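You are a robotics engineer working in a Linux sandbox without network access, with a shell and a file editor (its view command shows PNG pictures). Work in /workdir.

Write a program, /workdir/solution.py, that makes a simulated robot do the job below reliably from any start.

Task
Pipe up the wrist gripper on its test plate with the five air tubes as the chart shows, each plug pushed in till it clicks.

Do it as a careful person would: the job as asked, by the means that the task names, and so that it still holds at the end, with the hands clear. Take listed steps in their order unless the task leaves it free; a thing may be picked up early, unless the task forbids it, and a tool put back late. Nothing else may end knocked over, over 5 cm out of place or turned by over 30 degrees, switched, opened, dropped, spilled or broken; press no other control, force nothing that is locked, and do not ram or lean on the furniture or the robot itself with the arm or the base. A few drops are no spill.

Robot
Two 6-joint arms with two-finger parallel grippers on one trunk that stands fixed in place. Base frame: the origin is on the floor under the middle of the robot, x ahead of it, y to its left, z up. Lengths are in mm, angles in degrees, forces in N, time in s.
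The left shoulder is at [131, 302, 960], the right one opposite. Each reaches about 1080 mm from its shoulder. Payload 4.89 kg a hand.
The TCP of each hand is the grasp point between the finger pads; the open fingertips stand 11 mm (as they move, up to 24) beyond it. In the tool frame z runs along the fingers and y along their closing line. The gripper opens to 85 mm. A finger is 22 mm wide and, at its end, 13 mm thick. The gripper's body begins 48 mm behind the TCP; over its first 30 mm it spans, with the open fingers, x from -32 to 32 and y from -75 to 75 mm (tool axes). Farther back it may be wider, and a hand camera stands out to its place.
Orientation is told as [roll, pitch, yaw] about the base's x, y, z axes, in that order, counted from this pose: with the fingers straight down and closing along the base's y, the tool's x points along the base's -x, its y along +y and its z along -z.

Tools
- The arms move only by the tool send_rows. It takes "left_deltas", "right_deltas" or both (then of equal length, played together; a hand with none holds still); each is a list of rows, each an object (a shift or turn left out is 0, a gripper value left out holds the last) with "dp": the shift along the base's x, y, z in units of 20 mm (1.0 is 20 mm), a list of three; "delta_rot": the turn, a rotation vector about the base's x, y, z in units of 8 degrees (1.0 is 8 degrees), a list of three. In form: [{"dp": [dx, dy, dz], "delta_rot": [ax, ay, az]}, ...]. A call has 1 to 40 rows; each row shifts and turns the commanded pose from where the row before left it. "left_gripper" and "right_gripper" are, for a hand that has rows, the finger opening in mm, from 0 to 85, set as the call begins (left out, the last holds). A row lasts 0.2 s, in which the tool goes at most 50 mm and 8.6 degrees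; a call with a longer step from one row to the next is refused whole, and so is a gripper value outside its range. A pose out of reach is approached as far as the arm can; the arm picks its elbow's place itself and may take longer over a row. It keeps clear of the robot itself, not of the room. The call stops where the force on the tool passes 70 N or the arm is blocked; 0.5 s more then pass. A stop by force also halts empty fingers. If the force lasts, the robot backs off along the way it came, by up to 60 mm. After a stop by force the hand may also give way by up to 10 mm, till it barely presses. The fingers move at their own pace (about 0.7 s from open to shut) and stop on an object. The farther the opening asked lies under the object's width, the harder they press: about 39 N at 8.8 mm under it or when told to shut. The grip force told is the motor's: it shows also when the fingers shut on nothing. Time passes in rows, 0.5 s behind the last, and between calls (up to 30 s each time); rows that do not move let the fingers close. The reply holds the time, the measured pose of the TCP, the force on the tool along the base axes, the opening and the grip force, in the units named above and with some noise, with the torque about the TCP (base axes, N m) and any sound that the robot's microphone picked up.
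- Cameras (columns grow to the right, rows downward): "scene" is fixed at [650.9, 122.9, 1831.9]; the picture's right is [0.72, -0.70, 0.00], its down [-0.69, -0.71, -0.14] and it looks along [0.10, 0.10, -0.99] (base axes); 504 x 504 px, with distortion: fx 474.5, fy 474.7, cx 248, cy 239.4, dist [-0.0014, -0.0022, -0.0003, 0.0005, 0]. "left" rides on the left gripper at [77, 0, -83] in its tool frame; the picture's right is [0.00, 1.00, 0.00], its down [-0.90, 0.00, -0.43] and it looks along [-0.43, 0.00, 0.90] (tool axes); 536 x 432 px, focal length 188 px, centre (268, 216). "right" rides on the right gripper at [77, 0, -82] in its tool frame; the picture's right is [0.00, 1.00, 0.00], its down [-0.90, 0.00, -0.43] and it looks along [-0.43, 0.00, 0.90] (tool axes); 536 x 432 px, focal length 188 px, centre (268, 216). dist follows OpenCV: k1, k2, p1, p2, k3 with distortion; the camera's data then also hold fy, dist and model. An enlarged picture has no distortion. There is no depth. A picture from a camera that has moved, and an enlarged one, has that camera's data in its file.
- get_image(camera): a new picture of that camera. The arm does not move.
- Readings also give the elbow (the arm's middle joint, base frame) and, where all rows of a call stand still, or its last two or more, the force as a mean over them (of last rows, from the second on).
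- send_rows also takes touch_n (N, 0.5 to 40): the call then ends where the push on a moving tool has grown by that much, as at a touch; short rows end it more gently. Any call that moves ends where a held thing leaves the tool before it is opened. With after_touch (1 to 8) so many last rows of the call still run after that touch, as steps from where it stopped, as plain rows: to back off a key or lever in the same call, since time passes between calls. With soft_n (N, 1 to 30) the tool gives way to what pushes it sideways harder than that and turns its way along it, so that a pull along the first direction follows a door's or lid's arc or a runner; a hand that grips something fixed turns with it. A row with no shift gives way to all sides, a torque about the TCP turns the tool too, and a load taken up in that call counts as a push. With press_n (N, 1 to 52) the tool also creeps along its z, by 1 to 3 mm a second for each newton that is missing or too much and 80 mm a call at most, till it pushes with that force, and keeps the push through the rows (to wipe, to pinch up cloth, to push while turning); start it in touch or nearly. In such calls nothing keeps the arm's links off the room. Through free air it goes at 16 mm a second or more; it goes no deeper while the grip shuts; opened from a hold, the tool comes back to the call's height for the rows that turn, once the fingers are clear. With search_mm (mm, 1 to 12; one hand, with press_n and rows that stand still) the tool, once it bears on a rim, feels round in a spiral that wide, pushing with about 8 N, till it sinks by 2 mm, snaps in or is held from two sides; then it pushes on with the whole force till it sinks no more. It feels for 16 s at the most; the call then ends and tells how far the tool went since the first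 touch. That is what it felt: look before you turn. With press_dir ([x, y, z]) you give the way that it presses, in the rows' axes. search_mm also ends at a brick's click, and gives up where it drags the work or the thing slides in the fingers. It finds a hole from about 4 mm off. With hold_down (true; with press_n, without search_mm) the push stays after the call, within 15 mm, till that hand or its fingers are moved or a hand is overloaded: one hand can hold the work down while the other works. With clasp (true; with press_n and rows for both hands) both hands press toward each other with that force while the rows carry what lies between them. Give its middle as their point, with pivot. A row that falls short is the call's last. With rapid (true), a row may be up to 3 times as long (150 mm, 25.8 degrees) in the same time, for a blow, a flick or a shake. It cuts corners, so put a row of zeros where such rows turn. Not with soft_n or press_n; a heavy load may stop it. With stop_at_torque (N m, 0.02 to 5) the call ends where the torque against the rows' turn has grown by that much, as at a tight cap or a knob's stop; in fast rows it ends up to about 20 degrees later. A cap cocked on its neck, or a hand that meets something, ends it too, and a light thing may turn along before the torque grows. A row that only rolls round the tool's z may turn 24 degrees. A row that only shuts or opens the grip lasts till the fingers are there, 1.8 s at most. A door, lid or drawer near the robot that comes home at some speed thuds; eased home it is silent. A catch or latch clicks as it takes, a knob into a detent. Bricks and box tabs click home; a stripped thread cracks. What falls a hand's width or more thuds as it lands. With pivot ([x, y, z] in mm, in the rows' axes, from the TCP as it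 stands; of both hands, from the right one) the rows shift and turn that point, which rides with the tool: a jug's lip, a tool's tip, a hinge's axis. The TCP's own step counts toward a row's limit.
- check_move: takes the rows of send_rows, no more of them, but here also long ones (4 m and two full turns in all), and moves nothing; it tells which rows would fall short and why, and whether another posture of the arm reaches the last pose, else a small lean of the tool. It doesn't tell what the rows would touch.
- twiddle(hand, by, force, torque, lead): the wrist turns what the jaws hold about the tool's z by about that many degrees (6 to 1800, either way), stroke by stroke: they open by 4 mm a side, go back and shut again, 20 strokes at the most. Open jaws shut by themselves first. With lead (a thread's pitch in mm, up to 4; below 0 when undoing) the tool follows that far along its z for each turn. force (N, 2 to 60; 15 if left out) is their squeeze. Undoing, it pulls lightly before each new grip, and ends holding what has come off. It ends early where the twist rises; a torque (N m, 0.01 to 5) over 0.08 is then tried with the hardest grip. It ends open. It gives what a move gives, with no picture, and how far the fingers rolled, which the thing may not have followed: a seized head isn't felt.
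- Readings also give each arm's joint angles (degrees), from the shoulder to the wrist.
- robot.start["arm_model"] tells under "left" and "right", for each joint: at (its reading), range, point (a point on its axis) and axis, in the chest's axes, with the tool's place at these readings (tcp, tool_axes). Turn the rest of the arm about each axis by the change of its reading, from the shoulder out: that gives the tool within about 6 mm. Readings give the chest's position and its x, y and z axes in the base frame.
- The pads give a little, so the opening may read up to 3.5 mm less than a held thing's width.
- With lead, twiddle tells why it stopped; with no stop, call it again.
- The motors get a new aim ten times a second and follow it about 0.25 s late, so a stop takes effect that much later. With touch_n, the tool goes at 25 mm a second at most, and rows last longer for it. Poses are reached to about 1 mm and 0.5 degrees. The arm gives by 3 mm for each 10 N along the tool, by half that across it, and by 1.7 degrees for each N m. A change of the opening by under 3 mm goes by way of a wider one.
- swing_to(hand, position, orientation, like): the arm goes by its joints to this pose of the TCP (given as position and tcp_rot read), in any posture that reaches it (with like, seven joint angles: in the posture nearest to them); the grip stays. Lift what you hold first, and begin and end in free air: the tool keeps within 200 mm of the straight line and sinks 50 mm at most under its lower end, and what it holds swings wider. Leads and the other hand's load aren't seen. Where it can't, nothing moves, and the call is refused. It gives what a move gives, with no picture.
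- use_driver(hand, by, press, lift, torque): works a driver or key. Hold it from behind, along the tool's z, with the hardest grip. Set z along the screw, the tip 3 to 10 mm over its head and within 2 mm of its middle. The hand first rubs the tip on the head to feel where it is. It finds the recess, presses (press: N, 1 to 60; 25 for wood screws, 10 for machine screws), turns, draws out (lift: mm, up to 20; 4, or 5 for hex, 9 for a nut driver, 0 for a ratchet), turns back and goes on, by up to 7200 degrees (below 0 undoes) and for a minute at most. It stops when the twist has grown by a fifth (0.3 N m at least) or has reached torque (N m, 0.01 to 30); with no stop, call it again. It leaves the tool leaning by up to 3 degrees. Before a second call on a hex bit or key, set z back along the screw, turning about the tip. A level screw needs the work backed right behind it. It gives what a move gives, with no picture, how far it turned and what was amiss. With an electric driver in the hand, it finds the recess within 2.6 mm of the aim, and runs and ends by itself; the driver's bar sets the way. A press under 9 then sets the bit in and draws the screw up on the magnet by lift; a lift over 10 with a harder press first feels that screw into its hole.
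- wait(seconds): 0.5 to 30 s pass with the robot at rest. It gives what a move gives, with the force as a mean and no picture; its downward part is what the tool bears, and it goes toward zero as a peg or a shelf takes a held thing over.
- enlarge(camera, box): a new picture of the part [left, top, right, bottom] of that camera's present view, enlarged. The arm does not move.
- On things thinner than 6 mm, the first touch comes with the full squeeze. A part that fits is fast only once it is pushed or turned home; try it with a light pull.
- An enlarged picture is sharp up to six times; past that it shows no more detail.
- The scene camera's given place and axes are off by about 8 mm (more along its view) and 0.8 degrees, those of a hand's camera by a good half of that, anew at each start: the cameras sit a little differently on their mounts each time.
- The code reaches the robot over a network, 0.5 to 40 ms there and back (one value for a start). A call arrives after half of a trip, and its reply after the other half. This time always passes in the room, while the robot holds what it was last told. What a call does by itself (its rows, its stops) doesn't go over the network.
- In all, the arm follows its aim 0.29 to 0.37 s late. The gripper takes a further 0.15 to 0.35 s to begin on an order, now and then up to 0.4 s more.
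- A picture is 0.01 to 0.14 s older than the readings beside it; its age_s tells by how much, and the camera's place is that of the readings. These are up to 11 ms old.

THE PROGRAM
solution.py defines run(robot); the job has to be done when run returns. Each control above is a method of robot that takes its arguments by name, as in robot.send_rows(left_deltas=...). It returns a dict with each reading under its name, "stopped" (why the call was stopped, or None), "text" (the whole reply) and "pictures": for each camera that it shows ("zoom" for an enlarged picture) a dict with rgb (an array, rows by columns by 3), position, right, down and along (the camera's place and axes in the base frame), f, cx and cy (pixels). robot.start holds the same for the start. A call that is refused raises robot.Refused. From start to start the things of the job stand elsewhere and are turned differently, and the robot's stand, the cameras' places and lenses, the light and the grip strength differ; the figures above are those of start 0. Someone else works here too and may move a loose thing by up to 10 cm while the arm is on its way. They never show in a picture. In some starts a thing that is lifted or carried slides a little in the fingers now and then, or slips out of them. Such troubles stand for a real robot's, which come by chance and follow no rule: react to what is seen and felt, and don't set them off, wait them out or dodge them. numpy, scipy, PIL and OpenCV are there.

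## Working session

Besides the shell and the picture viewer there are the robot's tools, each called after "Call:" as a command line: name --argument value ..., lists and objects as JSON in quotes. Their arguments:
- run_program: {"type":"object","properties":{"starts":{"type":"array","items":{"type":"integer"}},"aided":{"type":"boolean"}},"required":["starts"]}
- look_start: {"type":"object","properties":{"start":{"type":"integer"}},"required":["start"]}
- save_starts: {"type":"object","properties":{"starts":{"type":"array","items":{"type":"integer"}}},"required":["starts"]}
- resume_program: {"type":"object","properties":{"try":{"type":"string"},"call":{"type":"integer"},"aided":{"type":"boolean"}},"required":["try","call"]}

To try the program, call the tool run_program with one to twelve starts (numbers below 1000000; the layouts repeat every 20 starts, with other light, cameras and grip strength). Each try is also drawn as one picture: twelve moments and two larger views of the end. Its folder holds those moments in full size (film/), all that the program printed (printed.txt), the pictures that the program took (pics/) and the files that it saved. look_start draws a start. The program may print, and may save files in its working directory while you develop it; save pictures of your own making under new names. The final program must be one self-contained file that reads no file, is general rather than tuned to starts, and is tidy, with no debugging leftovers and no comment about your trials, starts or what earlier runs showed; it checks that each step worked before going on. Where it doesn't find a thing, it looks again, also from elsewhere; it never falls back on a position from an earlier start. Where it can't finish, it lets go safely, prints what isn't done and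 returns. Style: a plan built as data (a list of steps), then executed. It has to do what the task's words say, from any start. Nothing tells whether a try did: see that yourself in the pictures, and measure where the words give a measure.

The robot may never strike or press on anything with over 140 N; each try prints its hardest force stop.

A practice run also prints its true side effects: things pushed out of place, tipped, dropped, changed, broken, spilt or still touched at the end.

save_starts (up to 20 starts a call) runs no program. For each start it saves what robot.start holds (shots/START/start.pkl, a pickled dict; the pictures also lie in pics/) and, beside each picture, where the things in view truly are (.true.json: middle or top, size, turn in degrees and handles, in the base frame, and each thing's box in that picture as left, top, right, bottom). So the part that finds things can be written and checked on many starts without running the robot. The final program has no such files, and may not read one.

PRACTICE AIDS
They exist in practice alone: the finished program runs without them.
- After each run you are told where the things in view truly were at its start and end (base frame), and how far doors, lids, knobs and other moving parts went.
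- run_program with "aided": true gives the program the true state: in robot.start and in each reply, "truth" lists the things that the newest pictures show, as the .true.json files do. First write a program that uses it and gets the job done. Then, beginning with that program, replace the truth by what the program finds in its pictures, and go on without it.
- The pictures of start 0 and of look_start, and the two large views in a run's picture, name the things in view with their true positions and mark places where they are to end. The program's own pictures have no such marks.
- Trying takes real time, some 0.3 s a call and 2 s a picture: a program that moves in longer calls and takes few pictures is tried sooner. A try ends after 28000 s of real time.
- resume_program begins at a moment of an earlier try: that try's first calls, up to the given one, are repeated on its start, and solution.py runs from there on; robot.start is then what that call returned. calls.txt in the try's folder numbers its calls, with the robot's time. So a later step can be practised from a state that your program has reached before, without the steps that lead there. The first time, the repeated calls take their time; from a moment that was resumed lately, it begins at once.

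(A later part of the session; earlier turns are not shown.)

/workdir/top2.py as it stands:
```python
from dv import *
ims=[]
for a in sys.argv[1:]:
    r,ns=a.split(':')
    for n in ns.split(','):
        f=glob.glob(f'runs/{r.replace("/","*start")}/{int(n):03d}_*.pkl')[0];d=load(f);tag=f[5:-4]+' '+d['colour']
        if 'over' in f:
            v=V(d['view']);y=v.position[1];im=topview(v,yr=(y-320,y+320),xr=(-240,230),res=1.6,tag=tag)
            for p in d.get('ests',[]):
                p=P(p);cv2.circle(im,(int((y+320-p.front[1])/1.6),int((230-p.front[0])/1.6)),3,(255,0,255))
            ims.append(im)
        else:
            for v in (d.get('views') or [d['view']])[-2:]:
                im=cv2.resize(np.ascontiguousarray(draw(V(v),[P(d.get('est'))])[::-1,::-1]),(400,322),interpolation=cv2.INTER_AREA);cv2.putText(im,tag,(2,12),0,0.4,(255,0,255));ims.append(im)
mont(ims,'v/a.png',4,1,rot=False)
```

```bash
cd /workdir && ls runs; cat runs/012_start20/log.txt; ls runs/012_start20 | head -80; nproc; free -g
```

```text
002_start0
003_start0
004_start0
005_start0
006_start0
006_start19
006_start8
007_start0
008_start0
009_start1
009_start14
009_start15
010_start0
011_start20
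012_start20
012_start23
rig [815.9 179.8 772.8] [ 0.   0.  -0.2] mounts [ 3.7 -0.4  1.1 -0.1 -0.2 -0.1] [-0.8  2.5  1.6 -0.2  0.  -0.1] [185.9 195.7 199.5] [185.9 201.  206.5] t 49.2
yellow RIGHT OPEN t 49.2 call 31
   1 over (42,220,-26,y-15) (27,186,-26,y-15) | true (38,220,-26,y-22) (24,184,-26,y-22)
   2 close (23.7,184.9,-25.4) y-22 p0.2 | true (24.0,184.2,-25.8) y-22 p0.0 crowd 0.000
      take left lean 0 at [  9.3 190.8  -8. ] err [ 0.3  1.  -0.2] w 14.1
   3 held (15.7,-0.0,-17.3) y0 p0.2 | est (14.9,0.3,-17.0) y-0 p-1.4 0.86 | true (16.2,0.5,-17.7) y0 p0.2 w 14.1
      entered [-1.8  0.5  1.7] [-4.7 -1.6  1.7]
      pushed [-15.  -88.4  17.2] [-19.8   0.1   6.1] True
red RIGHT GRIP t 89.5 call 59
   4 over  | true (179,316,-26,y0) (179,278,-26,y0)
   5 over (183,276,-26,y0) (183,314,-26,y0) | true (179,316,-26,y0) (179,278,-26,y0)
   6 close (179.4,277.8,-26.1) y1 p-0.2 | true (179.3,277.7,-25.8) y0 p0.0 crowd 0.020
      take left lean 8 at [161.3 277.6  -7.3] err [-3.1  0.6  0.1] w 14.0
   7 held (18.4,-0.0,-21.5) y0 p-7.9 | est (18.2,0.3,-21.4) y-0 p-8.4 0.87 | true (17.6,0.5,-21.4) y0 p-7.7 w 14.0
      entered [-2.3  1.8  1. ] [-2.8  2.2  0.5]
      pushed [-20.5 -46.6  18.5] [-19.7   2.5   2.7] True
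black LEFT OPEN t 134.8 call 90
   8 over (183,-312,-26,y-15) (207,-284,-26,y-30) | true (203,-279,-26,y-24) (178,-312,-26,y-19)
      drag [60, 60]
   9 tube [  46.  -260.5  -31. ] 155 (array([  46.4, -259.6,  -31. ]), np.float64(155.0))
      take right lean 0 at [  46.4 -259.6   -8.9] err [-0.7 -2.5  0.7] w 3.1
      dragged True [  -5.8 -271.4  -31. ]
   10 over (4,-313,-26,y-30) (82,-255,-26,y-15) | true (78,-253,-26,y-18) (4,-311,-26,y-28)
   11 close None | true (4.0,-310.6,-25.8) y-28 p0.0 
   12 over (4,-313,-26,y-30) (82,-254,-26,y-15) | true (78,-253,-26,y-18) (4,-311,-26,y-28)
   13 close None | true (78.4,-253.1,-25.8) y-18 p0.0 
   14 over (4,-312,-26,y-30) (82,-254,-26,y-15) | true (78,-253,-26,y-18) (4,-311,-26,y-28)
   15 over (219,444,-26,y-150) | true (78,-253,-26,y-18) (4,-311,-26,y-28)
      drag [46]
      dragged False [219.3 443.6 -26. ]
   16 over (219,445,-26,y-150) | true (78,-253,-26,y-18) (4,-311,-26,y-28)
      drag [46]
      dragged False [219.3 444.5 -26. ]
   17 over (219,445,-26,y-150) | true (78,-253,-26,y-18) (4,-311,-26,y-28)
      drag [46]
      dragged False [219.3 444.5 -26. ]
   18 over (219,445,-26,y-150) | true (78,-253,-26,y-18) (4,-311,-26,y-28)
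      drag [46]
      dragged False [219.3 444.5 -26. ]
   19 over (219,445,-26,y-150) | true (78,-253,-26,y-18) (4,-311,-26,y-28)
      drag [46]
      dragged False [219.3 444.5 -26. ]
   20 over (219,445,-26,y-150) | true (78,-253,-26,y-18) (4,-311,-26,y-28)
      drag [46]
      dragged False [219.3 444.5 -26. ]
   21 over (219,445,-26,y-150) | true (78,-253,-26,y-18) (4,-311,-26,y-28)
      drag [46]
      dragged False [219.3 444.5 -26. ]
!! black to LEFT OPEN: no black plug could be taken
black LEFT OPEN t 206.6 call 142
   22 over (219,445,-26,y-150) | true (78,-253,-26,y-18) (4,-311,-26,y-28)
      drag [46]
      dragged False [219.3 444.5 -26. ]
   23 over (219,445,-26,y-150) | true (78,-253,-26,y-18) (4,-311,-26,y-28)
      drag [46]
      dragged False [219.3 444.5 -26. ]
   24 over (219,445,-26,y-150) | true (78,-253,-26,y-18) (4,-311,-26,y-28)
      drag [46]
      dragged False [219.3 444.5 -26. ]
   25 over (219,445,-26,y-150) | true (78,-253,-26,y-18) (4,-311,-26,y-28)
      drag [46]
      dragged False [219.3 444.5 -26. ]
   26 over (219,445,-26,y-150) | true (78,-253,-26,y-18) (4,-311,-26,y-28)
      drag [46]
      dragged False [219.3 444.5 -26. ]
   27 over (219,445,-26,y-150) | true (78,-253,-26,y-18) (4,-311,-26,y-28)
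      drag [46]
      dragged False [219.3 444.5 -26. ]
   28 over (219,445,-26,y-150) | true (78,-253,-26,y-18) (4,-311,-26,y-28)
      drag [46]
      dragged False [219.3 444.5 -26. ]
   29 over (219,445,-26,y-150) | true (78,-253,-26,y-18) (4,-311,-26,y-28)
      drag [46]
      dragged False [219.3 444.5 -26. ]
   30 over (219,445,-26,y-150) | true (78,-253,-26,y-18) (4,-311,-26,y-28)
      drag [46]
      dragged False [219.3 444.5 -26. ]
   31 over (219,445,-26,y-150) | true (78,-253,-26,y-18) (4,-311,-26,y-28)
      drag [46]
      dragged False [219.3 444.5 -26. ]
!! black to LEFT OPEN: no black plug could be taken
black LEFT OPEN t 227.6 call 162
   32 over (219,445,-26,y-150) | true (78,-253,-26,y-18) (4,-311,-26,y-28)
      drag [46]
      dragged False [219.3 444.5 -26. ]
   33 over (219,445,-26,y-150) | true (78,-253,-26,y-18) (4,-311,-26,y-28)
      drag [46]
      dragged False [219.3 444.5 -26. ]
   34 over (219,445,-26,y-150) | true (78,-253,-26,y-18) (4,-311,-26,y-28)
      drag [46]
      dragged False [219.3 444.5 -26. ]
   35 over (219,445,-26,y-150) | true (78,-253,-26,y-18) (4,-311,-26,y-28)
      drag [46]
      dragged False [219.3 444.5 -26. ]
   36 over (219,445,-26,y-150) | true (78,-253,-26,y-18) (4,-311,-26,y-28)
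      drag [46]
      dragged False [219.3 444.5 -26. ]
   37 over (219,445,-26,y-150) | true (78,-253,-26,y-18) (4,-311,-26,y-28)
      drag [46]
      dragged False [219.3 444.5 -26. ]
   38 over (219,445,-26,y-150) | true (78,-253,-26,y-18) (4,-311,-26,y-28)
      drag [46]
      dragged False [219.3 444.5 -26. ]
   39 over (219,445,-26,y-150) | true (78,-253,-26,y-18) (4,-311,-26,y-28)
      drag [46]
      dragged False [219.3 444.5 -26. ]
   40 over (219,445,-26,y-150) | true (78,-253,-26,y-18) (4,-311,-26,y-28)
      drag [46]
      dragged False [219.3 444.5 -26. ]
   41 over (219,445,-26,y-150) | true (78,-253,-26,y-18) (4,-311,-26,y-28)
      drag [46]
      dragged False [219.3 444.5 -26. ]
!! black to LEFT OPEN: no black plug could be taken
green LEFT GRIP t 247.5 call 182
   42 over  | true (59,-158,-26,y-1) (58,-205,-26,y-4)
   43 over (60,-157,-26,y0) (60,-204,-26,y0) | true (59,-158,-26,y-1) (58,-205,-26,y-4)
   44 close (58.2,-204.8,-25.9) y-4 p0.3 | true (57.6,-205.2,-25.8) y-4 p0.0 crowd 0.000
      take left lean 8 at [  40.  -203.5   -7.3] err [-0.1 -0.   0.2] w 13.6
   45 held (15.5,-0.0,-21.1) y0 p-7.6 | est (15.3,0.3,-21.3) y-0 p-8.3 0.83 | true (14.9,0.5,-20.7) y0 p-7.6 w 13.6
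      entered [-0.3  1.9  0.7] [-5.1  2.  -0.6]
      pushed [-17.2  45.6  18.9] [-23.3   1.7   2.4] True
black D t 292.2 call 213
   46 over (216,448,-26,y-150) | true (24,-237,-26,y-45) (-45,-260,-26,y-53)
      drag [45]
      dragged False [216.3 448.1 -26. ]
   47 over (216,448,-26,y-150) | true (24,-237,-26,y-45) (-45,-260,-26,y-53)
      drag [45]
      dragged False [216.3 447.8 -26. ]
   48 over (216,448,-26,y-150) | true (24,-237,-26,y-45) (-45,-260,-26,y-53)
      drag [46]
      dragged False [216.3 447.8 -26. ]
   49 over (216,448,-26,y-150) | true (24,-237,-26,y-45) (-45,-260,-26,y-53)
      drag [45]
      dragged False [216.3 447.8 -26. ]
   50 over (216,448,-26,y-150) | true (24,-237,-26,y-45) (-45,-260,-26,y-53)
      drag [45]
      dragged False [216.3 447.8 -26. ]
   51 over (216,448,-26,y-150) | true (24,-237,-26,y-45) (-45,-260,-26,y-53)
      drag [45]
      dragged False [216.3 447.8 -26. ]
   52 over (216,448,-26,y-150) | true (24,-237,-26,y-45) (-45,-260,-26,y-53)
      drag [46]
      dragged False [216.3 447.8 -26. ]
   53 over (216,448,-26,y-150) | true (24,-237,-26,y-45) (-45,-260,-26,y-53)
      drag [45]
      dragged False [216.3 447.8 -26. ]
   54 over (216,448,-26,y-150) | true (24,-237,-26,y-45) (-45,-260,-26,y-53)
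      drag [45]
      dragged False [216.3 447.8 -26. ]
   55 over (216,448,-26,y-150) | true (24,-237,-26,y-45) (-45,-260,-26,y-53)
      drag [45]
      dragged False [216.3 447.8 -26. ]
!! black to D: no black plug could be taken
black D t 312.7 call 234
   56 over (216,448,-26,y-150) | true (24,-237,-26,y-45) (-45,-260,-26,y-53)
      drag [46]
      dragged False [216.3 447.8 -26. ]
   57 over (216,448,-26,y-150) | true (24,-237,-26,y-45) (-45,-260,-26,y-53)
      drag [46]
      dragged False [216.3 447.8 -26. ]
   58 over (216,448,-26,y-150) | true (24,-237,-26,y-45) (-45,-260,-26,y-53)
      drag [46]
      dragged False [216.3 447.8 -26. ]
   59 over (216,448,-26,y-150) | true (24,-237,-26,y-45) (-45,-260,-26,y-53)
      drag [45]
      dragged False [216.3 447.8 -26. ]
   60 over (216,448,-26,y-150) | true (24,-237,-26,y-45) (-45,-260,-26,y-53)
      drag [46]
      dragged False [216.3 447.8 -26. ]
   61 over (216,448,-26,y-150) | true (24,-237,-26,y-45) (-45,-260,-26,y-53)
      drag [46]
      dragged False [216.3 447.8 -26. ]
   62 over (216,448,-26,y-150) | true (24,-237,-26,y-45) (-45,-260,-26,y-53)
      drag [46]
      dragged False [216.3 447.8 -26. ]
   63 over (216,448,-26,y-150) | true (24,-237,-26,y-45) (-45,-260,-26,y-53)
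      drag [45]
      dragged False [216.3 447.8 -26. ]
   64 over (216,448,-26,y-150) | true (24,-237,-26,y-45) (-45,-260,-26,y-53)
      drag [46]
      dragged False [216.3 447.8 -26. ]
   65 over (216,448,-26,y-150) | true (24,-237,-26,y-45) (-45,-260,-26,y-53)
      drag [45]
      dragged False [216.3 447.8 -26. ]
!! black to D: no black plug could be taken
black D t 333.5 call 254
   66 over (216,448,-26,y-150) | true (24,-237,-26,y-45) (-45,-260,-26,y-53)
      drag [45]
      dragged False [216.3 447.8 -26. ]
   67 over (216,448,-26,y-150) | true (24,-237,-26,y-45) (-45,-260,-26,y-53)
      drag [45]
      dragged False [216.3 447.8 -26. ]
   68 over (216,448,-26,y-150) | true (24,-237,-26,y-45) (-45,-260,-26,y-53)
      drag [46]
      dragged False [216.3 447.8 -26. ]
   69 over (216,448,-26,y-150) | true (24,-237,-26,y-45) (-45,-260,-26,y-53)
      drag [46]
      dragged False [216.3 447.8 -26. ]
   70 over (216,448,-26,y-150) | true (24,-237,-26,y-45) (-45,-260,-26,y-53)
      drag [45]
      dragged False [216.3 447.8 -26. ]
   71 over (216,448,-26,y-150) | true (24,-237,-26,y-45) (-45,-260,-26,y-53)
      drag [46]
      dragged False [216.3 447.8 -26. ]
   72 over (216,448,-26,y-150) | true (24,-237,-26,y-45) (-45,-260,-26,y-53)
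      drag [45]
      dragged False [216.3 447.8 -26. ]
   73 over (216,448,-26,y-150) | true (24,-237,-26,y-45) (-45,-260,-26,y-53)
      drag [45]
      dragged False [216.3 447.8 -26. ]
   74 over (216,448,-26,y-150) | true (24,-237,-26,y-45) (-45,-260,-26,y-53)
      drag [45]
      dragged False [216.3 447.8 -26. ]
   75 over (216,448,-26,y-150) | true (24,-237,-26,y-45) (-45,-260,-26,y-53)
      drag [45]
      dragged False [216.3 447.8 -26. ]
!! black to D: no black plug could be taken
green C t 353.6 call 274
   76 over (-22,-166,-26,y-60) | true (-20,-164,-26,y-53)
   77 close (-19.2,-165.0,-25.9) y-53 p0.2 | true (-19.7,-164.3,-25.8) y-53 p0.0 crowd 0.097
   78 over (-19,-162,-26,y-45) | true (-20,-164,-26,y-53)
      drag [60]
   79 tube [-74.4 -96.1 -31. ] 130 (array([-73.6, -95.4, -31. ]), np.float64(126.0))
      STOP 380.5 call 291 stopped in row 4 (left hand): the force on the tool changed by as much as was asked; the commanded pose now li
      take left lean 7 at [-75.3 -93.1  -8.2] err [0.9 0.3 3.6] w 16.1
!! Taking the green tube: the fingers met something on the way down.
   80 over (-20,-168,-26,y-60) | true (-20,-164,-26,y-53)
      drag [60]
   81 tube [-81.5 -86.4 -31. ] 130 (array([-80.3, -85.4, -31. ]), np.float64(130.0))
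      STOP 398.8 call 304 stopped in row 4 (left hand): the force on the tool changed by as much as was asked; the commanded pose now li
      take left lean 0 at [-80.3 -85.4  -8.9] err [ 1.  -1.   4.3] w 15.4
!! Taking the green tube: the fingers met something on the way down.
   82 over (-20,-168,-26,y-60) | true (-20,-164,-26,y-54)
      drag [60]
   83 tube [-103.6  -63.1  -31. ] 135 (array([-102.9,  -62.4,  -31. ]), np.float64(139.0))
      take left lean 0 at [-102.9  -62.4   -8.9] err [ 0.2 -0.2  4. ] w 15.9
!! Taking the green tube: the fingers met something on the way down.
   84 over (-20,-168,-26,y-60) | true (-20,-164,-26,y-54)
      drag [60]
   85 tube [-91.7 -73.9 -31. ] 135 (array([-91. , -73.1, -31. ]), np.float64(135.0))
      STOP 435.4 call 330 stopped in row 4 (left hand): the force on the tool changed by as much as was asked; the commanded pose now li
      take left lean 0 at [-91.  -73.1  -8.9] err [-0.4  0.4  4.3] w 16.5
!! Taking the green tube: the fingers met something on the way down.
   86 over (-20,-168,-26,y-60) | true (-20,-164,-26,y-54)
      drag [60]
      dragged False [ -20.2 -167.9  -26. ]
   87 over (-20,-168,-26,y-60) | true (-20,-164,-26,y-54)
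      drag [60]
      dragged False [ -20.2 -167.7  -26. ]
   88 over (-20,-168,-26,y-60) | true (-20,-164,-26,y-54)
      drag [60]
      dragged False [ -20.2 -167.7  -26. ]
   89 over (-20,-168,-26,y-60) | true (-20,-164,-26,y-54)
      drag [60]
      dragged False [ -20.2 -167.7  -26. ]
   90 over (-20,-168,-26,y-60) | true (-20,-164,-26,y-54)
      drag [60]
      dragged False [ -20.2 -167.7  -26. ]
!! green to C: no green plug could be taken
green C t 452.9 call 344
   91 over (-20,-168,-26,y-60) | true (-20,-164,-26,y-54)
      drag [60]
   92 tube [-71.2 -98.2 -31. ] 130 (array([-70.1, -97.3, -31. ]), np.float64(126.0))
!! Taking the green tube: the tube is no longer there.
   93 over (-20,-168,-26,y-60) | true (-20,-164,-26,y-54)
      drag [60]
   94 tube [-80.5 -85.6 -31. ] 130 (array([-79.7, -84.9, -31. ]), np.float64(130.0))
      STOP 479.9 call 361 stopped in row 4 (left hand): the force on the tool changed by as much as was asked; the commanded pose now li
      take left lean 0 at [-79.7 -84.9  -8.9] err [-0.6 -1.1  4. ] w 16.1
!! Taking the green tube: the fingers met something on the way down.
   95 over (-20,-168,-26,y-60) | true (-19,-164,-26,y-54)
      drag [60]
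   96 tube [-103.6  -63.   -31. ] 140 (array([-102.6,  -61.9,  -31. ]), np.float64(140.0))
      take left lean 0 at [-102.6  -61.9   -8.9] err [-1.4 -0.6  3.8] w 16.4
!! Taking the green tube: the fingers met something on the way down.
   97 over (-20,-166,-26,y-60) | true (-19,-164,-26,y-54)
      drag [60]
   98 tube [-91.8 -72.5 -31. ] 135 (array([-91.4, -72.1, -31. ]), np.float64(135.0))
      take left lean 0 at [-91.4 -72.1  -8.9] err [0.8 0.3 4.1] w 16.6
!! Taking the green tube: the fingers met something on the way down.
   99 over (-19,-168,-26,y-60) | true (-19,-164,-26,y-54)
      drag [60]
      dragged False [ -18.7 -167.7  -26. ]
   100 over (-19,-169,-26,y-60) | true (-19,-164,-26,y-54)
      drag [60]
      dragged False [ -18.7 -168.9  -26. ]
   101 over (-19,-169,-26,y-60) | true (-19,-164,-26,y-54)
      drag [60]
      dragged False [ -18.7 -168.9  -26. ]
   102 over (-19,-169,-26,y-60) | true (-19,-164,-26,y-54)
      drag [60]
      dragged False [ -18.7 -168.9  -26. ]
   103 over (-19,-169,-26,y-60) | true (-19,-164,-26,y-54)
      drag [60]
      dragged False [ -18.7 -168.9  -26. ]
   104 over (-19,-169,-26,y-60) | true (-19,-164,-26,y-54)
      drag [60]
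      dragged False [ -18.7 -168.9  -26. ]
!! green to C: no green plug could be taken
green C t 537.3 call 404
   105 over (-19,-169,-26,y-60) | true (-19,-164,-26,y-54)
      drag [60]
   106 tube [-69.3 -98.9 -31. ] 130 (array([-68.5, -98.3, -31. ]), np.float64(126.0))
!! Taking the green tube: the tube is no longer there.
   107 over (-20,-166,-26,y-60) | true (-19,-164,-26,y-54)
      drag [60]
   108 tube [-81.  -83.6 -31. ] 130 (array([-80.2, -83. , -31. ]), np.float64(130.0))
      STOP 565.0 call 424 stopped in row 4 (left hand): the force on the tool changed by as much as was asked; the commanded pose now li
      take left lean 0 at [-80.2 -83.   -8.9] err [ 2.2 -0.8  5.4] w 15.7
!! Taking the green tube: the fingers met something on the way down.
   109 over (-20,-166,-26,y-60) | true (-19,-164,-26,y-54)
      drag [60]
   110 tube [-92.2 -73.  -31. ] 140 (array([-91.6, -72.2, -31. ]), np.float64(136.0))
      STOP 583.4 call 437 stopped in row 4 (left hand): the force on the tool changed by as much as was asked; the commanded pose now li
      take left lean 0 at [-91.6 -72.2  -8.9] err [0.5 0.4 4.3] w 15.4
!! Taking the green tube: the fingers met something on the way down.
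   111 over (-20,-166,-26,y-60) | true (-19,-164,-26,y-54)
      drag [60]
   112 tube [-103.6  -61.5  -31. ] 135 (array([-103.6,  -61.5,  -31. ]), np.float64(139.0))
      STOP 601.8 call 450 stopped in row 4 (left hand): the force on the tool changed by as much as was asked; the commanded pose now li
      take left lean 0 at [-103.6  -61.5   -8.9] err [-0.3 -0.4  4.3] w 16.2
!! Taking the green tube: the fingers met something on the way down.
   113 over (-19,-168,-26,y-60) | true (-19,-164,-26,y-54)
      drag [60]
      dragged False [ -18.7 -168.2  -26. ]
   114 over (-19,-168,-26,y-60) | true (-19,-164,-26,y-54)
      drag [60]
      dragged False [ -18.7 -168.2  -26. ]
   115 over (-19,-168,-26,y-60) | true (-19,-164,-26,y-54)
      drag [60]
      dragged False [ -18.7 -168.2  -26. ]
   116 over (-19,-168,-26,y-60) | true (-19,-164,-26,y-54)
      drag [60]
      dragged False [ -18.7 -168.2  -26. ]
   117 over (-19,-168,-26,y-60) | true (-19,-164,-26,y-54)
      drag [60]
      dragged False [ -18.7 -168.2  -26. ]
   118 over (-19,-168,-26,y-60) | true (-19,-164,-26,y-54)
      drag [60]
      dragged False [ -18.7 -168.2  -26. ]
!! green to C: no green plug could be taken
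yellow B t 623.2 call 466
   119 over (-46,164,-26,y45) | true (-46,165,-26,y49)
   120 close (-45.7,165.5,-25.8) y49 p0.6 | true (-46.1,165.1,-25.8) y49 p0.0 crowd 0.000
      take left lean 0 at [-55.9 153.6  -8.5] err [-1.1  0.7  0.2] w 13.8
   121 held (15.7,-0.0,-17.7) y0 p0.1 | est (14.0,0.3,-16.3) y0 p-3.5 0.89 | true (15.3,0.1,-16.7) y0 p0.1 w 13.8
      entered [-1.5 -0.1  0.4] [-5.2  0.7  2.4]
      pushed [ 71.2 -28.   82.4] [-20.6   3.1   4.5] True
red A t 664.8 call 491
   122 over (-79,197,-26,y60) | true (-76,199,-26,y59)
   123 close (-76.5,198.9,-26.0) y60 p0.0 | true (-76.4,198.8,-25.8) y59 p0.0 crowd 0.000
      take left lean 0 at [-84.4 185.5  -8.5] err [ 0.4 -0.5 -0.1] w 13.9
   124 held (15.7,0.0,-17.4) y0 p0.1 | est (14.2,0.3,-16.6) y-0 p-2.2 0.89 | true (15.7,0.4,-17.7) y0 p0.1 w 13.9
      entered [-2.3 -1.  -0.7] [-5.7 -0.3  3.1]
      pushed [70.2 10.  83.4] [-19.3   1.5   5.3] True
blue P t 707.2 call 518
   125 over  | true (9,369,-26,y6) (13,331,-26,y6)
   126 over (12,367,-26,y0) (12,328,-26,y0) | true (9,369,-26,y6) (13,331,-26,y6)
   127 close (13.2,331.1,-25.7) y6 p1.1 | true (13.1,331.0,-25.8) y6 p0.0 crowd 0.017
      take left lean 0 at [ -2.6 329.5  -8.4] err [ 1.3 -1.4  0.9] w 14.3
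   128 held (14.3,0.0,-18.5) y0 p-0.0 | est (12.9,0.3,-17.9) y-0 p-3.5 0.89 | true (14.1,0.2,-18.9) y0 p-0.9 w 14.3
      entered [-3.1 -0.1 -1.9] [-2.5  2.4  0.4]
      pushed [69.9 48.  85.1] [-20.3   5.2   1.1] True
blue AIR t 756.5 call 552
   129 over (-101,175,-26,y105) | true (-102,175,-26,y109)
   130 close (-101.6,176.0,-26.5) y105 p-7.9 | true (-102.0,175.4,-26.1) y109 p-9.0 crowd 0.000
      take left lean 0 at [-98.2 163.5  -7. ] err [-0.4 -0.9 -0. ] w 13.9
   131 held (16.2,-0.0,-17.4) y0 p-0.0 | est (15.0,0.3,-16.1) y0 p-2.3 0.79 | true (15.8,-0.2,-16.3) y0 p-1.0 w 13.9
      entered [-4.6 -1.3 -1. ] [-3.3  1.4 -1.1]
      pushed [ 67.8 106.   83.3] [-17.4   1.2   2.3] True
   132 gaps {'RIGHT OPEN': 0.7, 'RIGHT GRIP': 0.3, 'LEFT GRIP': 1.3}
!! {'RIGHT OPEN': np.float64(0.6520327321661984), 'RIGHT GRIP': np.float64(0.3415944115478781), 'LEFT GRIP': np.float64(1.2857559177722622)}
      SHORT left [ 59.  84. 187.] [ 51.9  83.9 188.5]
   133 gaps {'B': 0.7, 'A': 0.2, 'P': -0.7, 'AIR': -0.7}
!! {'B': np.float64(0.715247334793645), 'A': np.float64(0.20176272938587658), 'P': np.float64(-0.7005866188933965), 'AIR': np.float64(-0.7471128545001022)}
001_over.pkl
002_close.pkl
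003_held.pkl
004_over.pkl
005_over.pkl
006_close.pkl
007_held.pkl
008_over.pkl
009_tube.pkl
010_over.pkl
011_close.pkl
012_over.pkl
013_close.pkl
014_over.pkl
015_over.pkl
016_over.pkl
017_over.pkl
018_over.pkl
019_over.pkl
020_over.pkl
021_over.pkl
022_over.pkl
023_over.pkl
024_over.pkl
025_over.pkl
026_over.pkl
027_over.pkl
028_over.pkl
029_over.pkl
030_over.pkl
031_over.pkl
032_over.pkl
033_over.pkl
034_over.pkl
035_over.pkl
036_over.pkl
037_over.pkl
038_over.pkl
039_over.pkl
040_over.pkl
041_over.pkl
042_over.pkl
043_over.pkl
044_close.pkl
045_held.pkl
046_over.pkl
047_over.pkl
048_over.pkl
049_over.pkl
050_over.pkl
051_over.pkl
052_over.pkl
053_over.pkl
054_over.pkl
055_over.pkl
056_over.pkl
057_over.pkl
058_over.pkl
059_over.pkl
060_over.pkl
061_over.pkl
062_over.pkl
063_over.pkl
064_over.pkl
065_over.pkl
066_over.pkl
067_over.pkl
068_over.pkl
069_over.pkl
070_over.pkl
071_over.pkl
072_over.pkl
073_over.pkl
074_over.pkl
075_over.pkl
076_over.pkl
077_close.pkl
078_over.pkl
079_tube.pkl
080_over.pkl
2
               total        used        free      shared  buff/cache   available
Mem:               3           0           3           0           0           3
Swap:              0           0           0
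```

```bash
cd /workdir && cat runs/012_start23/log.txt; cat mont.py; cat u9.py
```

```text
rig [815.8 180.  773. ] [ 0.  0. -0.] mounts [ 0.8 -4.   6.7 -0.3 -0.3  0. ] [-3.4 -1.9  7.3 -0.5 -0.1 -0. ] [152.8 164.6 162. ] [164.4 175.2 171.6] t 49.7
yellow RIGHT OPEN t 49.7 call 31
   1 over (22,217,-26,y15) (28,180,-26,y15) | true (20,214,-26,y10) (26,177,-26,y10)
   2 close (19.5,214.6,-25.4) y10 p1.2 | true (19.9,214.4,-26.0) y10 p0.0 crowd 0.125
   3 over (22,217,-26,y15) (28,180,-26,y15) | true (20,214,-26,y10) (26,177,-26,y10)
      drag [56, 56]
   4 tube [-102.2  153.   -31. ] 200 (array([-102.4,  153.4,  -31. ]), np.float64(200.0))
      take left lean 0 at [-102.4  153.4   -8.9] err [ 0.8 -0.5  2.5] w 16.7
!! Taking the yellow tube: the fingers met something on the way down.
   5 over (21,216,-26,y15) (27,179,-26,y15) | true (20,214,-26,y10) (26,177,-26,y10)
      drag [56, 56]
   6 tube [-142.3  190.2  -31. ] 190 (array([-142.3,  190.2,  -31. ]), np.float64(190.0))
      take left lean 0 at [-142.3  190.2   -8.9] err [0.9 0.9 0.4] w 3.2
      dragged True [-20.2 199.7 -31. ]
   7 over (-9,174,-26,y15) (-26,205,-26,y15) | true (-26,206,-26,y18) (-10,174,-26,y16)
   8 close (-10.1,174.4,-25.2) y16 p1.8 | true (-10.2,174.2,-26.0) y16 p0.0 crowd 0.000
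      take left lean 0 at [-25.5 169.9  -8.2] err [0.8 1.5 0.1] w 14.1
   9 held (14.3,-0.0,-17.5) y0 p0.0 | est (13.4,0.2,-17.2) y-0 p-3.0 0.86 | true (14.9,-0.3,-17.8) y0 p-1.9 w 14.1
      entered [ 0.8 -1.6  0.7] [-3.   2.7  2.6]
      pushed [-14.3 -88.1  17.2] [-25.9   6.    7.7] True
red RIGHT GRIP t 141.4 call 96
      SHORT left [ -47.3 -190.   249. ] [ -45.  -196.3  251. ]
   10 over  | true (151,209,-26,y-2) (150,171,-26,y-2)
      SHORT left [-47.3 260.  249. ] [-47.8 268.2 245.7]
   11 over (154,209,-26,y0) (153,171,-26,y0) | true (151,209,-26,y-2) (150,171,-26,y-2)
      SHORT left [139.  208.9  77. ] [134.7 202.2  79.1]
   12 close (151.5,208.3,-26.0) y-2 p-0.1 | true (151.1,208.8,-26.0) y-2 p0.0 crowd 0.000
      take left lean 0 at [136.  208.8  -8.5] err [ 0.3  0.6 -0.4] w 14.0
   13 held (15.3,-0.0,-17.1) y0 p0.1 | est (14.2,0.2,-16.9) y-0 p-0.8 0.89 | true (15.5,-0.3,-16.8) y0 p0.3 w 14.0
      entered [ 1.5  3.6 -0.9] [-4.7  1.7 -1.3]
      pushed [-12.9 -46.2  17. ] [-28.1   5.8   3.9] True
black LEFT OPEN t 190.9 call 130
   14 over (102,-289,-26,y30) (123,-321,-26,y30) | true (101,-290,-26,y28) (120,-323,-26,y28)
      drag [40, 60]
   15 tube [ -38.7 -332.4  -31. ] 190 (array([ -38.6, -332.9,  -31. ]), np.float64(198.0))
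      take right lean 0 at [ -38.6 -332.9   -8.9] err [0.4 0.6 0.8] w 3.2
      dragged True [   4.7 -297.6  -31. ]
   16 over (3,-284,-26,y15) (39,-334,-26,y15) | true (2,-284,-26,y16) (36,-336,-26,y9)
   17 close (2.7,-283.8,-25.4) y17 p2.1 | true (2.1,-283.8,-26.0) y16 p0.0 crowd 0.000
      take left lean 0 at [ -12.7 -288.5   -8.2] err [-0.5 -1.2 -0.1] w 13.4
   18 held (16.3,0.0,-17.6) y0 p0.2 | est (15.7,0.2,-17.9) y0 p-3.1 0.82 | true (15.8,-0.3,-18.6) y0 p-1.5 w 13.4
      entered [ 1.9  3.3 -1. ] [-2.7  2.8  0.5]
      pushed [-14.5  87.9  17.4] [-28.2   2.5   3.4] True
green LEFT GRIP t 268.8 call 179
      SHORT left [-47.3 260.  249. ] [-46.1 267.7 245.8]
   19 over  | true (-26,-179,-26,y30) (-4,-212,-26,y26)
      SHORT left [ -47.3 -190.   249. ] [ -43.8 -194.   254.7]
   20 over (-23,-178,-26,y30) (-5,-211,-26,y30) | true (-26,-179,-26,y30) (-4,-212,-26,y26)
   21 close (-25.6,-179.3,-26.1) y30 p-0.4 | true (-25.7,-179.0,-26.0) y30 p0.0 crowd 0.000
      take left lean 0 at [ -39.  -187.    -8.5] err [-0.9  0.3  0.7] w 14.0
   22 held (16.0,-0.0,-18.3) y0 p-0.3 | est (15.3,0.2,-17.5) y0 p-0.5 0.89 | true (15.7,0.1,-17.3) y0 p0.7 w 14.0
      entered [-2.5 -1.6 -3.3] [-3.4 -4.3  1.2]
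      pushed [-15.5  46.1  17.9] [-22.   -1.8   4.7] True
black D t 315.4 call 211
   23 over (-84,-164,-26,y-75) | true (-84,-162,-26,y-75)
   24 close (-83.0,-162.4,-26.5) y-74 p-1.9 | true (-83.6,-161.8,-25.8) y-75 p1.0 crowd 0.099
   25 over (-84,-163,-26,y-75) | true (-84,-162,-26,y-75)
      drag [21]
   26 tube [-101.6 -110.9  -31. ] 120 (array([-101.6, -110.9,  -31. ]), np.float64(124.0))
      take left lean 0 at [-101.6 -110.9   -8.9] err [-0.7  0.6  0.3] w 2.6
      dragged True [ -80.9 -118.5  -31. ]
   27 over (-55,-104,-26,y-45) | true (-55,-106,-26,y-51)
      SHORT left [-136.6 -164.   102. ] [-139.5 -163.2   96.3]
   28 close (-54.6,-107.0,-26.7) y-51 p-2.4 | true (-54.7,-106.3,-26.0) y-51 p0.0 crowd 0.000
      take left lean 15 at [-67.2 -91.7  -6.8] err [-2.1  0.1 -0.2] w 13.6
   29 held (16.5,0.0,-23.8) y0 p-14.9 | est (16.4,0.1,-23.7) y-0 p-12.9 0.77 | true (16.2,0.1,-23.1) y0 p-12.9 w 13.9
      entered [ 0.4 -0.7  1.7] [-2.2  0.4 -0.6]
      pushed [  64.2 -104.1   86.4] [-26.4   4.5   2.6] True
green C t 391.1 call 262
   30 over (-19,-216,-26,y-45) | true (-20,-216,-26,y-48)
   31 close (-19.5,-215.6,-26.0) y-47 p-0.1 | true (-20.3,-216.0,-26.0) y-48 p0.0 crowd 0.019
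      take left lean 0 at [ -30.  -204.2   -8.5] err [ 0.2  1.1 -0.2] w 13.9
   32 held (16.2,-0.0,-17.3) y0 p-0.0 | est (14.7,0.2,-16.8) y0 p-1.1 0.86 | true (14.9,0.3,-17.7) y0 p0.0 w 13.9
      entered [-1.1  0.4  2.5] [-4.9  2.8 -1.2]
      pushed [ 69.3 -66.1  84. ] [-28.3   4.2   3.8] True
yellow B t 432.7 call 291
   33 over (-61,151,-26,y60) | true (-61,154,-26,y64)
      SHORT left [-68.5 137.7  77. ] [-67.7 139.7  84.4]
   34 close (-61.0,153.9,-25.7) y64 p1.2 | true (-61.4,154.1,-26.0) y64 p0.0 crowd 0.126
   35 over (-61,151,-26,y60) | true (-61,154,-26,y64)
      drag [18]
      SHORT left [np.float64(-95.94037087764022), np.float64(87.9376332700736), 135.0] [-95.9  84.7 129. ]
   36 tube [-95.9  87.9 -31. ] 235 (array([-95.9,  87.9, -31. ]), np.float64(235.0))
      STOP 457.9 call 309 stopped in row 4 (left hand): the force on the tool changed by as much as was asked; the commanded pose now li
      take left lean 0 at [-95.9  87.9  -8.9] err [-1.   0.6  4. ] w 16.1
!! Taking the yellow tube: the fingers met something on the way down.
   37 over (-61,150,-26,y60) | true (-60,153,-26,y64)
      drag [19]
   38 tube [-160.8   17.7  -31. ] 215 (array([-161. ,   18.2,  -31. ]), np.float64(211.0))
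      STOP 478.3 call 323 stopped in row 4 (left hand): the force on the tool changed by as much as was asked; the commanded pose now li
      take left lean 0 at [-161.    18.2   -8.9] err [ 1.1 -0.1  4.5] w 16.5
!! Taking the yellow tube: the fingers met something on the way down.
   39 over (-61,151,-26,y60) | true (-60,153,-26,y64)
      drag [19]
   40 tube [-105.7   75.2  -31. ] 230 (array([-105.3,   74.8,  -31. ]), np.float64(234.0))
      STOP 496.6 call 335 stopped in row 4 (left hand): the force on the tool changed by as much as was asked; the commanded pose now li
      take left lean 0 at [-105.3   74.8   -8.9] err [ 0.6 -0.2  4.1] w 16.2
!! Taking the yellow tube: the fingers met something on the way down.
   41 over (-61,151,-26,y60) | true (-60,153,-26,y64)
      drag [19]
   42 tube [-86.7 100.6 -31. ] 240 (array([-87.2, 100.9, -31. ]), np.float64(240.0))
      STOP 515.5 call 348 stopped in row 4 (left hand): the force on the tool changed by as much as was asked; the commanded pose now li
      take left lean 0 at [-87.2 100.9  -8.9] err [-1.  -0.6  3.8] w 15.6
!! Taking the yellow tube: the fingers met something on the way down.
   43 over (-61,150,-26,y60) | true (-60,153,-26,y64)
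      drag [18]
   44 tube [-114.9   61.3  -31. ] 230 (array([-115.3,   61.6,  -31. ]), np.float64(230.0))
      take left lean 0 at [-115.3   61.6   -8.9] err [2.  0.8 3.4] w 16.6
!! Taking the yellow tube: the fingers met something on the way down.
   45 over (-61,151,-26,y60) | true (-60,153,-26,y64)
      drag [19]
   46 tube [-125.1   49.6  -31. ] 230 (array([-127. ,   51.2,  -31. ]), np.float64(230.0))
      STOP 551.6 call 372 stopped in row 4 (left hand): the force on the tool changed by as much as was asked; the commanded pose now li
      take left lean 0 at [-127.    51.2   -8.9] err [1.  0.2 3.8] w 15.7
!! Taking the yellow tube: the fingers met something on the way down.
   47 over (-61,149,-26,y60) | true (-60,153,-26,y64)
      drag [19]
      dragged False [-60.8 149.5 -26. ]
   48 over (-61,149,-26,y60) (-131,34,-26,y-120) (-107,85,-26,y60) | true (-60,153,-26,y64)
   49 close None | true (-60.4,153.1,-26.0) y64 p0.0 
   50 over (-61,149,-26,y60) (-130,36,-26,y-120) | true (-60,153,-26,y64)
   51 close (-60.8,152.9,-25.5) y64 p1.9 | true (-60.4,153.1,-26.0) y64 p0.0 crowd 0.107
!! yellow to B: no yellow plug could be taken
yellow B t 580.8 call 394
   52 over (-61,151,-26,y60) (-131,35,-26,y-120) (-107,85,-26,y60) | true (-60,153,-26,y64)
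   53 close None | true (-60.4,153.1,-26.0) y64 p0.0 
   54 over (-59,152,-26,y60) (-131,35,-26,y-120) | true (-60,153,-26,y64)
   55 close (-60.9,153.1,-25.3) y64 p1.1 | true (-60.4,153.1,-26.0) y64 p0.0 crowd 0.113
   56 over (-61,149,-26,y60) | true (-60,153,-26,y64)
      drag [18]
   57 tube [-96.6  86.2 -31. ] 235 (array([-96.6,  86.2, -31. ]), np.float64(235.0))
      STOP 615.5 call 420 stopped in row 4 (left hand): the force on the tool changed by as much as was asked; the commanded pose now li
      take left lean 0 at [-96.6  86.2  -8.9] err [ 1.3 -1.4  3.8] w 16.5
!! Taking the yellow tube: the fingers met something on the way down.
   58 over (-61,150,-26,y60) | true (-60,153,-26,y64)
      drag [19]
   59 tube [-87.4  99.9 -31. ] 240 (array([-87.4,  99.9, -31. ]), np.float64(240.0))
      STOP 637.9 call 436 stopped in row 4 (left hand): the force on the tool changed by as much as was asked; the commanded pose now li
      take left lean 0 at [-87.4  99.9  -8.9] err [-0.5 -0.5  3.7] w 16.3
!! Taking the yellow tube: the fingers met something on the way down.
   60 over (-61,149,-26,y60) | true (-60,153,-26,y64)
      drag [18]
   61 tube [-105.1   73.3  -31. ] 235 (array([-105.6,   73.6,  -31. ]), np.float64(235.0))
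      STOP 657.3 call 449 stopped in row 4 (left hand): the force on the tool changed by as much as was asked; the commanded pose now li
      take left lean 0 at [-105.6   73.6   -8.9] err [1.  0.1 4. ] w 16.4
!! Taking the yellow tube: the fingers met something on the way down.
   62 over (-59,152,-26,y60) (-130,36,-26,y-120) (-107,85,-26,y60) | true (-60,153,-26,y64)
   63 close None | true (-67.4,138.7,-26.0) y-116 p0.0 
   64 over (-61,149,-26,y60) (-106,86,-26,y60) | true (-60,153,-26,y64)
      drag [18]
   65 tube [-115.4   60.9  -31. ] 230 (array([-115.8,   61.2,  -31. ]), np.float64(230.0))
      take left lean 0 at [-115.8   61.2   -8.9] err [-1.  -0.8  3.4] w 16.6
!! Taking the yellow tube: the fingers met something on the way down.
   66 over (-61,149,-26,y60) (-130,36,-26,y-120) (-107,85,-26,y60) | true (-60,153,-26,y64)
      drag [18]
   67 tube [-125.1   47.9  -31. ] 230 (array([-126.3,   48.8,  -31. ]), np.float64(230.0))
      STOP 709.5 call 483 stopped in row 4 (left hand): the force on the tool changed by as much as was asked; the commanded pose now li
      take left lean 0 at [-126.3   48.8   -8.9] err [-0.8  0.3  3.8] w 16.5
!! Taking the yellow tube: the fingers met something on the way down.
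   68 over (-61,149,-26,y60) (-106,86,-26,y60) (-128,37,-26,y-120) | true (-60,153,-26,y64)
      drag [19]
   69 tube [-161.4   16.6  -31. ] 215 (array([-162.5,   18.2,  -31. ]), np.float64(211.0))
      take left lean 0 at [-162.5   18.2   -8.9] err [-0.5 -0.8  3.6] w 15.5
!! Taking the yellow tube: the fingers met something on the way down.
   70 over (-61,150,-26,y60) | true (-60,153,-26,y64)
      drag [18]
      dragged False [-60.8 149.6 -26. ]
!! yellow to B: no yellow plug could be taken
yellow B t 736.6 call 502
   71 over (-61,150,-26,y60) (-106,87,-26,y60) (-131,33,-26,y-120) | true (-60,153,-26,y64)
   72 close None | true (-60.4,153.1,-26.0) y64 p0.0 
   73 over (-61,150,-26,y60) | true (-60,153,-26,y64)
   74 close (-60.8,152.8,-25.2) y64 p1.7 | true (-60.4,153.1,-26.0) y64 p0.0 crowd 0.109
   75 over (-59,151,-26,y60) (-131,33,-26,y-120) | true (-60,153,-26,y64)
   76 close None | true (-67.4,138.7,-26.0) y-116 p0.0 
   77 over (-61,150,-26,y60) | true (-60,153,-26,y64)
      drag [18]
   78 tube [-96.   86.6 -31. ] 235 (array([-96. ,  86.6, -31. ]), np.float64(235.0))
      take left lean 0 at [-96.   86.6  -8.9] err [ 1.5 -0.   3.7] w 16.4
!! Taking the yellow tube: the fingers met something on the way down.
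   79 over (-61,149,-26,y60) (-106,86,-26,y60) (-131,33,-26,y-120) | true (-60,153,-26,y64)
      drag [19]
   80 tube [-105.1   73.2  -31. ] 235 (array([-105.9,   73.8,  -31. ]), np.float64(231.0))
      take left lean 0 at [-105.9   73.8   -8.9] err [ 0.  -0.2  3.6] w 15.6
!! Taking the yellow tube: the fingers met something on the way down.
   81 over (-61,149,-26,y60) (-107,84,-26,y60) (-130,35,-26,y-120) | true (-60,152,-26,y64)
      drag [18]
   82 tube [-87.4  99.2 -31. ] 240 (array([-87.4,  99.2, -31. ]), np.float64(240.0))
      STOP 827.0 call 564 stopped in row 4 (left hand): the force on the tool changed by as much as was asked; the commanded pose now li
      take left lean 0 at [-87.4  99.2  -8.9] err [-1.5 -0.7  3.9] w 16.4
!! Taking the yellow tube: the fingers met something on the way down.
   83 over (-61,149,-26,y60) | true (-60,153,-26,y64)
      drag [18]
   84 tube [-114.9   60.5  -31. ] 230 (array([-115.6,   61.1,  -31. ]), np.float64(230.0))
      STOP 846.0 call 577 stopped in row 4 (left hand): the force on the tool changed by as much as was asked; the commanded pose now li
      take left lean 0 at [-115.6   61.1   -8.9] err [-0.7 -1.4  3.5] w 16.4
!! Taking the yellow tube: the fingers met something on the way down.
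   85 over (-61,150,-26,y60) (-131,34,-26,y-120) | true (-60,153,-26,y64)
      drag [18]
   86 tube [-160.7   17.5  -31. ] 215 (array([-161.6,   18.8,  -31. ]), np.float64(211.0))
      STOP 865.5 call 590 stopped in row 4 (left hand): the force on the tool changed by as much as was asked; the commanded pose now li
      take left lean 0 at [-161.6   18.8   -8.9] err [ 0.7 -0.   4.1] w 16.0
!! Taking the yellow tube: the fingers met something on the way down.
   87 over (-61,149,-26,y60) | true (-60,152,-26,y64)
      drag [19]
   88 tube [-125.7   48.3  -31. ] 230 (array([-126.1,   48.6,  -31. ]), np.float64(230.0))
      STOP 886.8 call 605 stopped in row 4 (left hand): the force on the tool changed by as much as was asked; the commanded pose now li
      take left lean 0 at [-126.1   48.6   -8.9] err [-0.6  0.4  4. ] w 15.7
!! Taking the yellow tube: the fingers met something on the way down.
   89 over (-59,151,-26,y60) | true (-60,152,-26,y64)
      drag [19]
      dragged False [-59.2 151.  -26. ]
!! yellow to B: no yellow plug could be taken
red A t 894.8 call 611
   90 over (-75,197,-26,y90) (-151,27,-26,y-120) | true (-76,197,-26,y91)
   91 close (-75.6,196.8,-25.7) y92 p0.9 | true (-76.1,196.9,-26.0) y91 p0.0 crowd 0.000
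      take left lean 0 at [-75.  181.1  -8.4] err [0.5 0.  0.1] w 13.7
   92 held (15.5,0.0,-17.6) y0 p0.0 | est (14.8,0.2,-17.4) y-0 p-2.0 0.86 | true (15.2,0.3,-17.5) y0 p-1.1 w 13.7
      entered [-0.9  0.1 -1. ] [-3.6  2.5 -1.4]
      pushed [69.  10.  84.6] [-28.6   5.2   4.4] True
blue P t 938.1 call 638
   93 over  | true (160,285,-26,y-28) (142,252,-26,y-28)
   94 over (162,283,-26,y-30) (142,250,-26,y-30) | true (160,285,-26,y-28) (142,252,-26,y-28)
   95 close (141.9,252.1,-25.5) y-29 p1.0 | true (142.1,252.3,-26.0) y-28 p0.0 crowd 0.009
      take left lean 0 at [128.1 259.6  -8.3] err [-0.  -0.7 -0.3] w 14.1
   96 held (15.2,0.0,-17.2) y0 p-0.0 | est (14.6,0.2,-17.0) y-0 p-2.2 0.79 | true (15.2,0.6,-17.9) y0 p-1.1 w 14.1
      entered [0.3 0.4 0.2] [-3.   0.5  2.5]
      pushed [69.6 48.  83.9] [-28.9   0.7   5.3] True
blue AIR t 981.7 call 665
   97 over (84,164,-26,y30) | true (80,163,-26,y34)
      drag [50]
      dragged False [ 83.7 164.  -26. ]
   98 over (82,164,-26,y30) | true (80,163,-26,y34)
      drag [50]
      dragged False [ 82.2 163.9 -26. ]
   99 over (82,164,-26,y30) | true (80,163,-26,y34)
      drag [50]
      dragged False [ 82.2 163.9 -26. ]
   100 over (82,164,-26,y30) | true (80,163,-26,y34)
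      drag [50]
      dragged False [ 82.2 163.9 -26. ]
   101 over (82,164,-26,y30) | true (80,163,-26,y34)
      drag [50]
      dragged False [ 82.2 163.9 -26. ]
   102 over (82,164,-26,y30) | true (80,163,-26,y34)
      drag [50]
      dragged False [ 82.2 163.9 -26. ]
   103 over (82,164,-26,y30) | true (80,163,-26,y34)
      drag [50]
      dragged False [ 82.2 163.9 -26. ]
   104 over (84,164,-26,y30) | true (80,163,-26,y34)
      drag [50]
      dragged False [ 83.7 163.9 -26. ]
   105 over (82,164,-26,y30) | true (80,163,-26,y34)
      drag [50]
      dragged False [ 82.2 163.9 -26. ]
   106 over (82,164,-26,y30) | true (80,163,-26,y34)
      drag [50]
      dragged False [ 82.2 163.9 -26. ]
!! blue to AIR: no blue plug could be taken
blue AIR t 1005.9 call 686
   107 over (82,164,-26,y30) | true (80,163,-26,y34)
      drag [50]
      dragged False [ 82.2 163.9 -26. ]
   108 over (82,164,-26,y30) | true (80,163,-26,y34)
      drag [50]
      dragged False [ 82.2 163.9 -26. ]
   109 over (82,164,-26,y30) | true (80,163,-26,y34)
      drag [50]
      dragged False [ 82.2 163.9 -26. ]
   110 over (82,164,-26,y30) | true (80,163,-26,y34)
      drag [50]
      dragged False [ 82.2 163.9 -26. ]
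   111 over (82,164,-26,y30) | true (80,163,-26,y34)
      drag [50]
      dragged False [ 82.2 163.9 -26. ]
   112 over (84,164,-26,y30) | true (80,163,-26,y34)
      drag [50]
      dragged False [ 83.7 163.9 -26. ]
   113 over (82,164,-26,y30) | true (80,163,-26,y34)
      drag [50]
      dragged False [ 82.2 163.9 -26. ]
   114 over (84,164,-26,y30) | true (80,163,-26,y34)
      drag [50]
      dragged False [ 83.7 163.9 -26. ]
   115 over (82,164,-26,y30) | true (80,163,-26,y34)
      drag [50]
      dragged False [ 82.2 163.9 -26. ]
   116 over (82,164,-26,y30) | true (80,163,-26,y34)
      drag [50]
      dragged False [ 82.2 163.9 -26. ]
!! blue to AIR: no blue plug could be taken
blue AIR t 1029.1 call 706
   117 over (82,164,-26,y30) | true (80,163,-26,y34)
      drag [50]
      dragged False [ 82.2 163.9 -26. ]
   118 over (82,164,-26,y30) | true (80,163,-26,y34)
      drag [50]
      dragged False [ 82.2 163.9 -26. ]
   119 over (82,164,-26,y30) | true (80,163,-26,y34)
      drag [50]
      dragged False [ 82.2 163.9 -26. ]
   120 over (84,164,-26,y30) | true (80,163,-26,y34)
      drag [50]
      dragged False [ 83.7 163.9 -26. ]
   121 over (82,164,-26,y30) | true (80,163,-26,y34)
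      drag [50]
      dragged False [ 82.2 163.9 -26. ]
   122 over (82,164,-26,y30) | true (80,163,-26,y34)
      drag [50]
      dragged False [ 82.2 163.9 -26. ]
   123 over (82,164,-26,y30) | true (80,163,-26,y34)
      drag [50]
      dragged False [ 82.2 163.9 -26. ]
   124 over (84,164,-26,y30) | true (80,163,-26,y34)
      drag [50]
      dragged False [ 83.7 163.9 -26. ]
   125 over (82,164,-26,y30) | true (80,163,-26,y34)
      drag [50]
      dragged False [ 82.2 163.9 -26. ]
   126 over (82,164,-26,y30) | true (80,163,-26,y34)
      drag [50]
      dragged False [ 82.2 163.9 -26. ]
!! blue to AIR: no blue plug could be taken
   127 gaps {'RIGHT OPEN': 0.2, 'RIGHT GRIP': -0.3, 'LEFT OPEN': -0.9, 'LEFT GRIP': -0.4}
!! {'RIGHT OPEN': np.float64(0.1825555711023572), 'RIGHT GRIP': np.float64(-0.34095823995119307), 'LEFT OPEN': np.float64(-0.8886191080299413), 'LEFT GRIP': np.float64(-0.40681312055974067)}
   128 gaps {'D': -0.9, 'C': 0.1, 'A': 0.0, 'P': -0.7}
!! {'D': np.float64(-0.9014369938340536), 'C': np.float64(0.1462374552829715), 'A': np.float64(0.000983288300645313), 'P': np.float64(-0.7472179681436586)}
import sys,pickle
from PIL import Image, ImageDraw
def load(f):
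    if f.endswith('.pkl'):
        d=pickle.load(open(f,'rb'))
        d=d['pictures'] if 'pictures' in d else {'a':d}
        k=list(d)[0]
        return Image.fromarray(d[k]['rgb'])
    return Image.open(f).convert('RGB')
def mont(fs,out,cols=2,sc=1.0,rot=True):
    ims=[]
    for f in fs:
        im=load(f) if isinstance(f,str) else Image.fromarray(f)
        if rot and im.size==(536,432): im=im.rotate(180)
        im=im.resize((int(im.size[0]*sc),int(im.size[1]*sc)),Image.LANCZOS)
        if isinstance(f,str): ImageDraw.Draw(im).text((3,3),f.split('/')[-1],fill=(255,0,255))
        ims.append(im)
    w=max(i.size[0] for i in ims);h=max(i.size[1] for i in ims)
    W=Image.new('RGB',(w*cols,h*((len(ims)+cols-1)//cols)))
    for i,im in enumerate(ims): W.paste(im,((i%cols)*w,(i//cols)*h))
    W.save(out)
if __name__=='__main__':
    mont(sys.argv[4:],sys.argv[1],int(sys.argv[2]),float(sys.argv[3]))
from dv import *
import time
class Fake: pass
r=Fake();r.start=load('shots/0/start.pkl');job=Job(r);job.frame.origin=np.array([816,180,773.]);job.arms.append(job.right)
ims=[]
for n,col in ((10,'black'),(17,'green'),(17,'black'),(30,'black'),(61,'blue'),(6,'red')):
    d=load(glob.glob(f'runs/011*/{n:03d}_*')[0]);v=V(d['view']);job.entered=d['seated'];y=v.position[1];t=time.time()
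    im=topview(v,yr=(y-320,y+320),z=-31);px=lambda p:(int((y+320-p[1])/1.2),int((240-p[0])/1.2))
    pl=job.loose_plugs(v,col);t1=time.time();best=[]
    for p in pl:
        c=trace_tube(v,col,p)
        for q in c: cv2.circle(im,px(q),1,(255,0,255))
        best+=[(*x,c) for x in job.pulls(col,c,v)[:1]]
    if best:
        _,i,g,pp,c=min(best,key=lambda b:b[0]);cv2.arrowedLine(im,px(c[i]),px(g),(255,255,255));cv2.line(im,px(pp.front),px(pp.at(-30)),(255,128,0),3)
    print(col,[fmt(p) for p in pl],[getattr(job.barrel_grasp(p),'lean',None) for p in pl],round(t1-t,1),round(time.time()-t1,1));ims.append(im)
mont(ims,'v/a.png',3,1,rot=False)
```

```bash
cd /workdir && python3 top2.py 012/20:1,8,11,15,76,79,129 012/23:1,4,33,36,97 && ls runs/012_start23 | grep -v pkl
```

```text
calls.txt
film
film.png
log.txt
pics
printed.txt
solution.py
```

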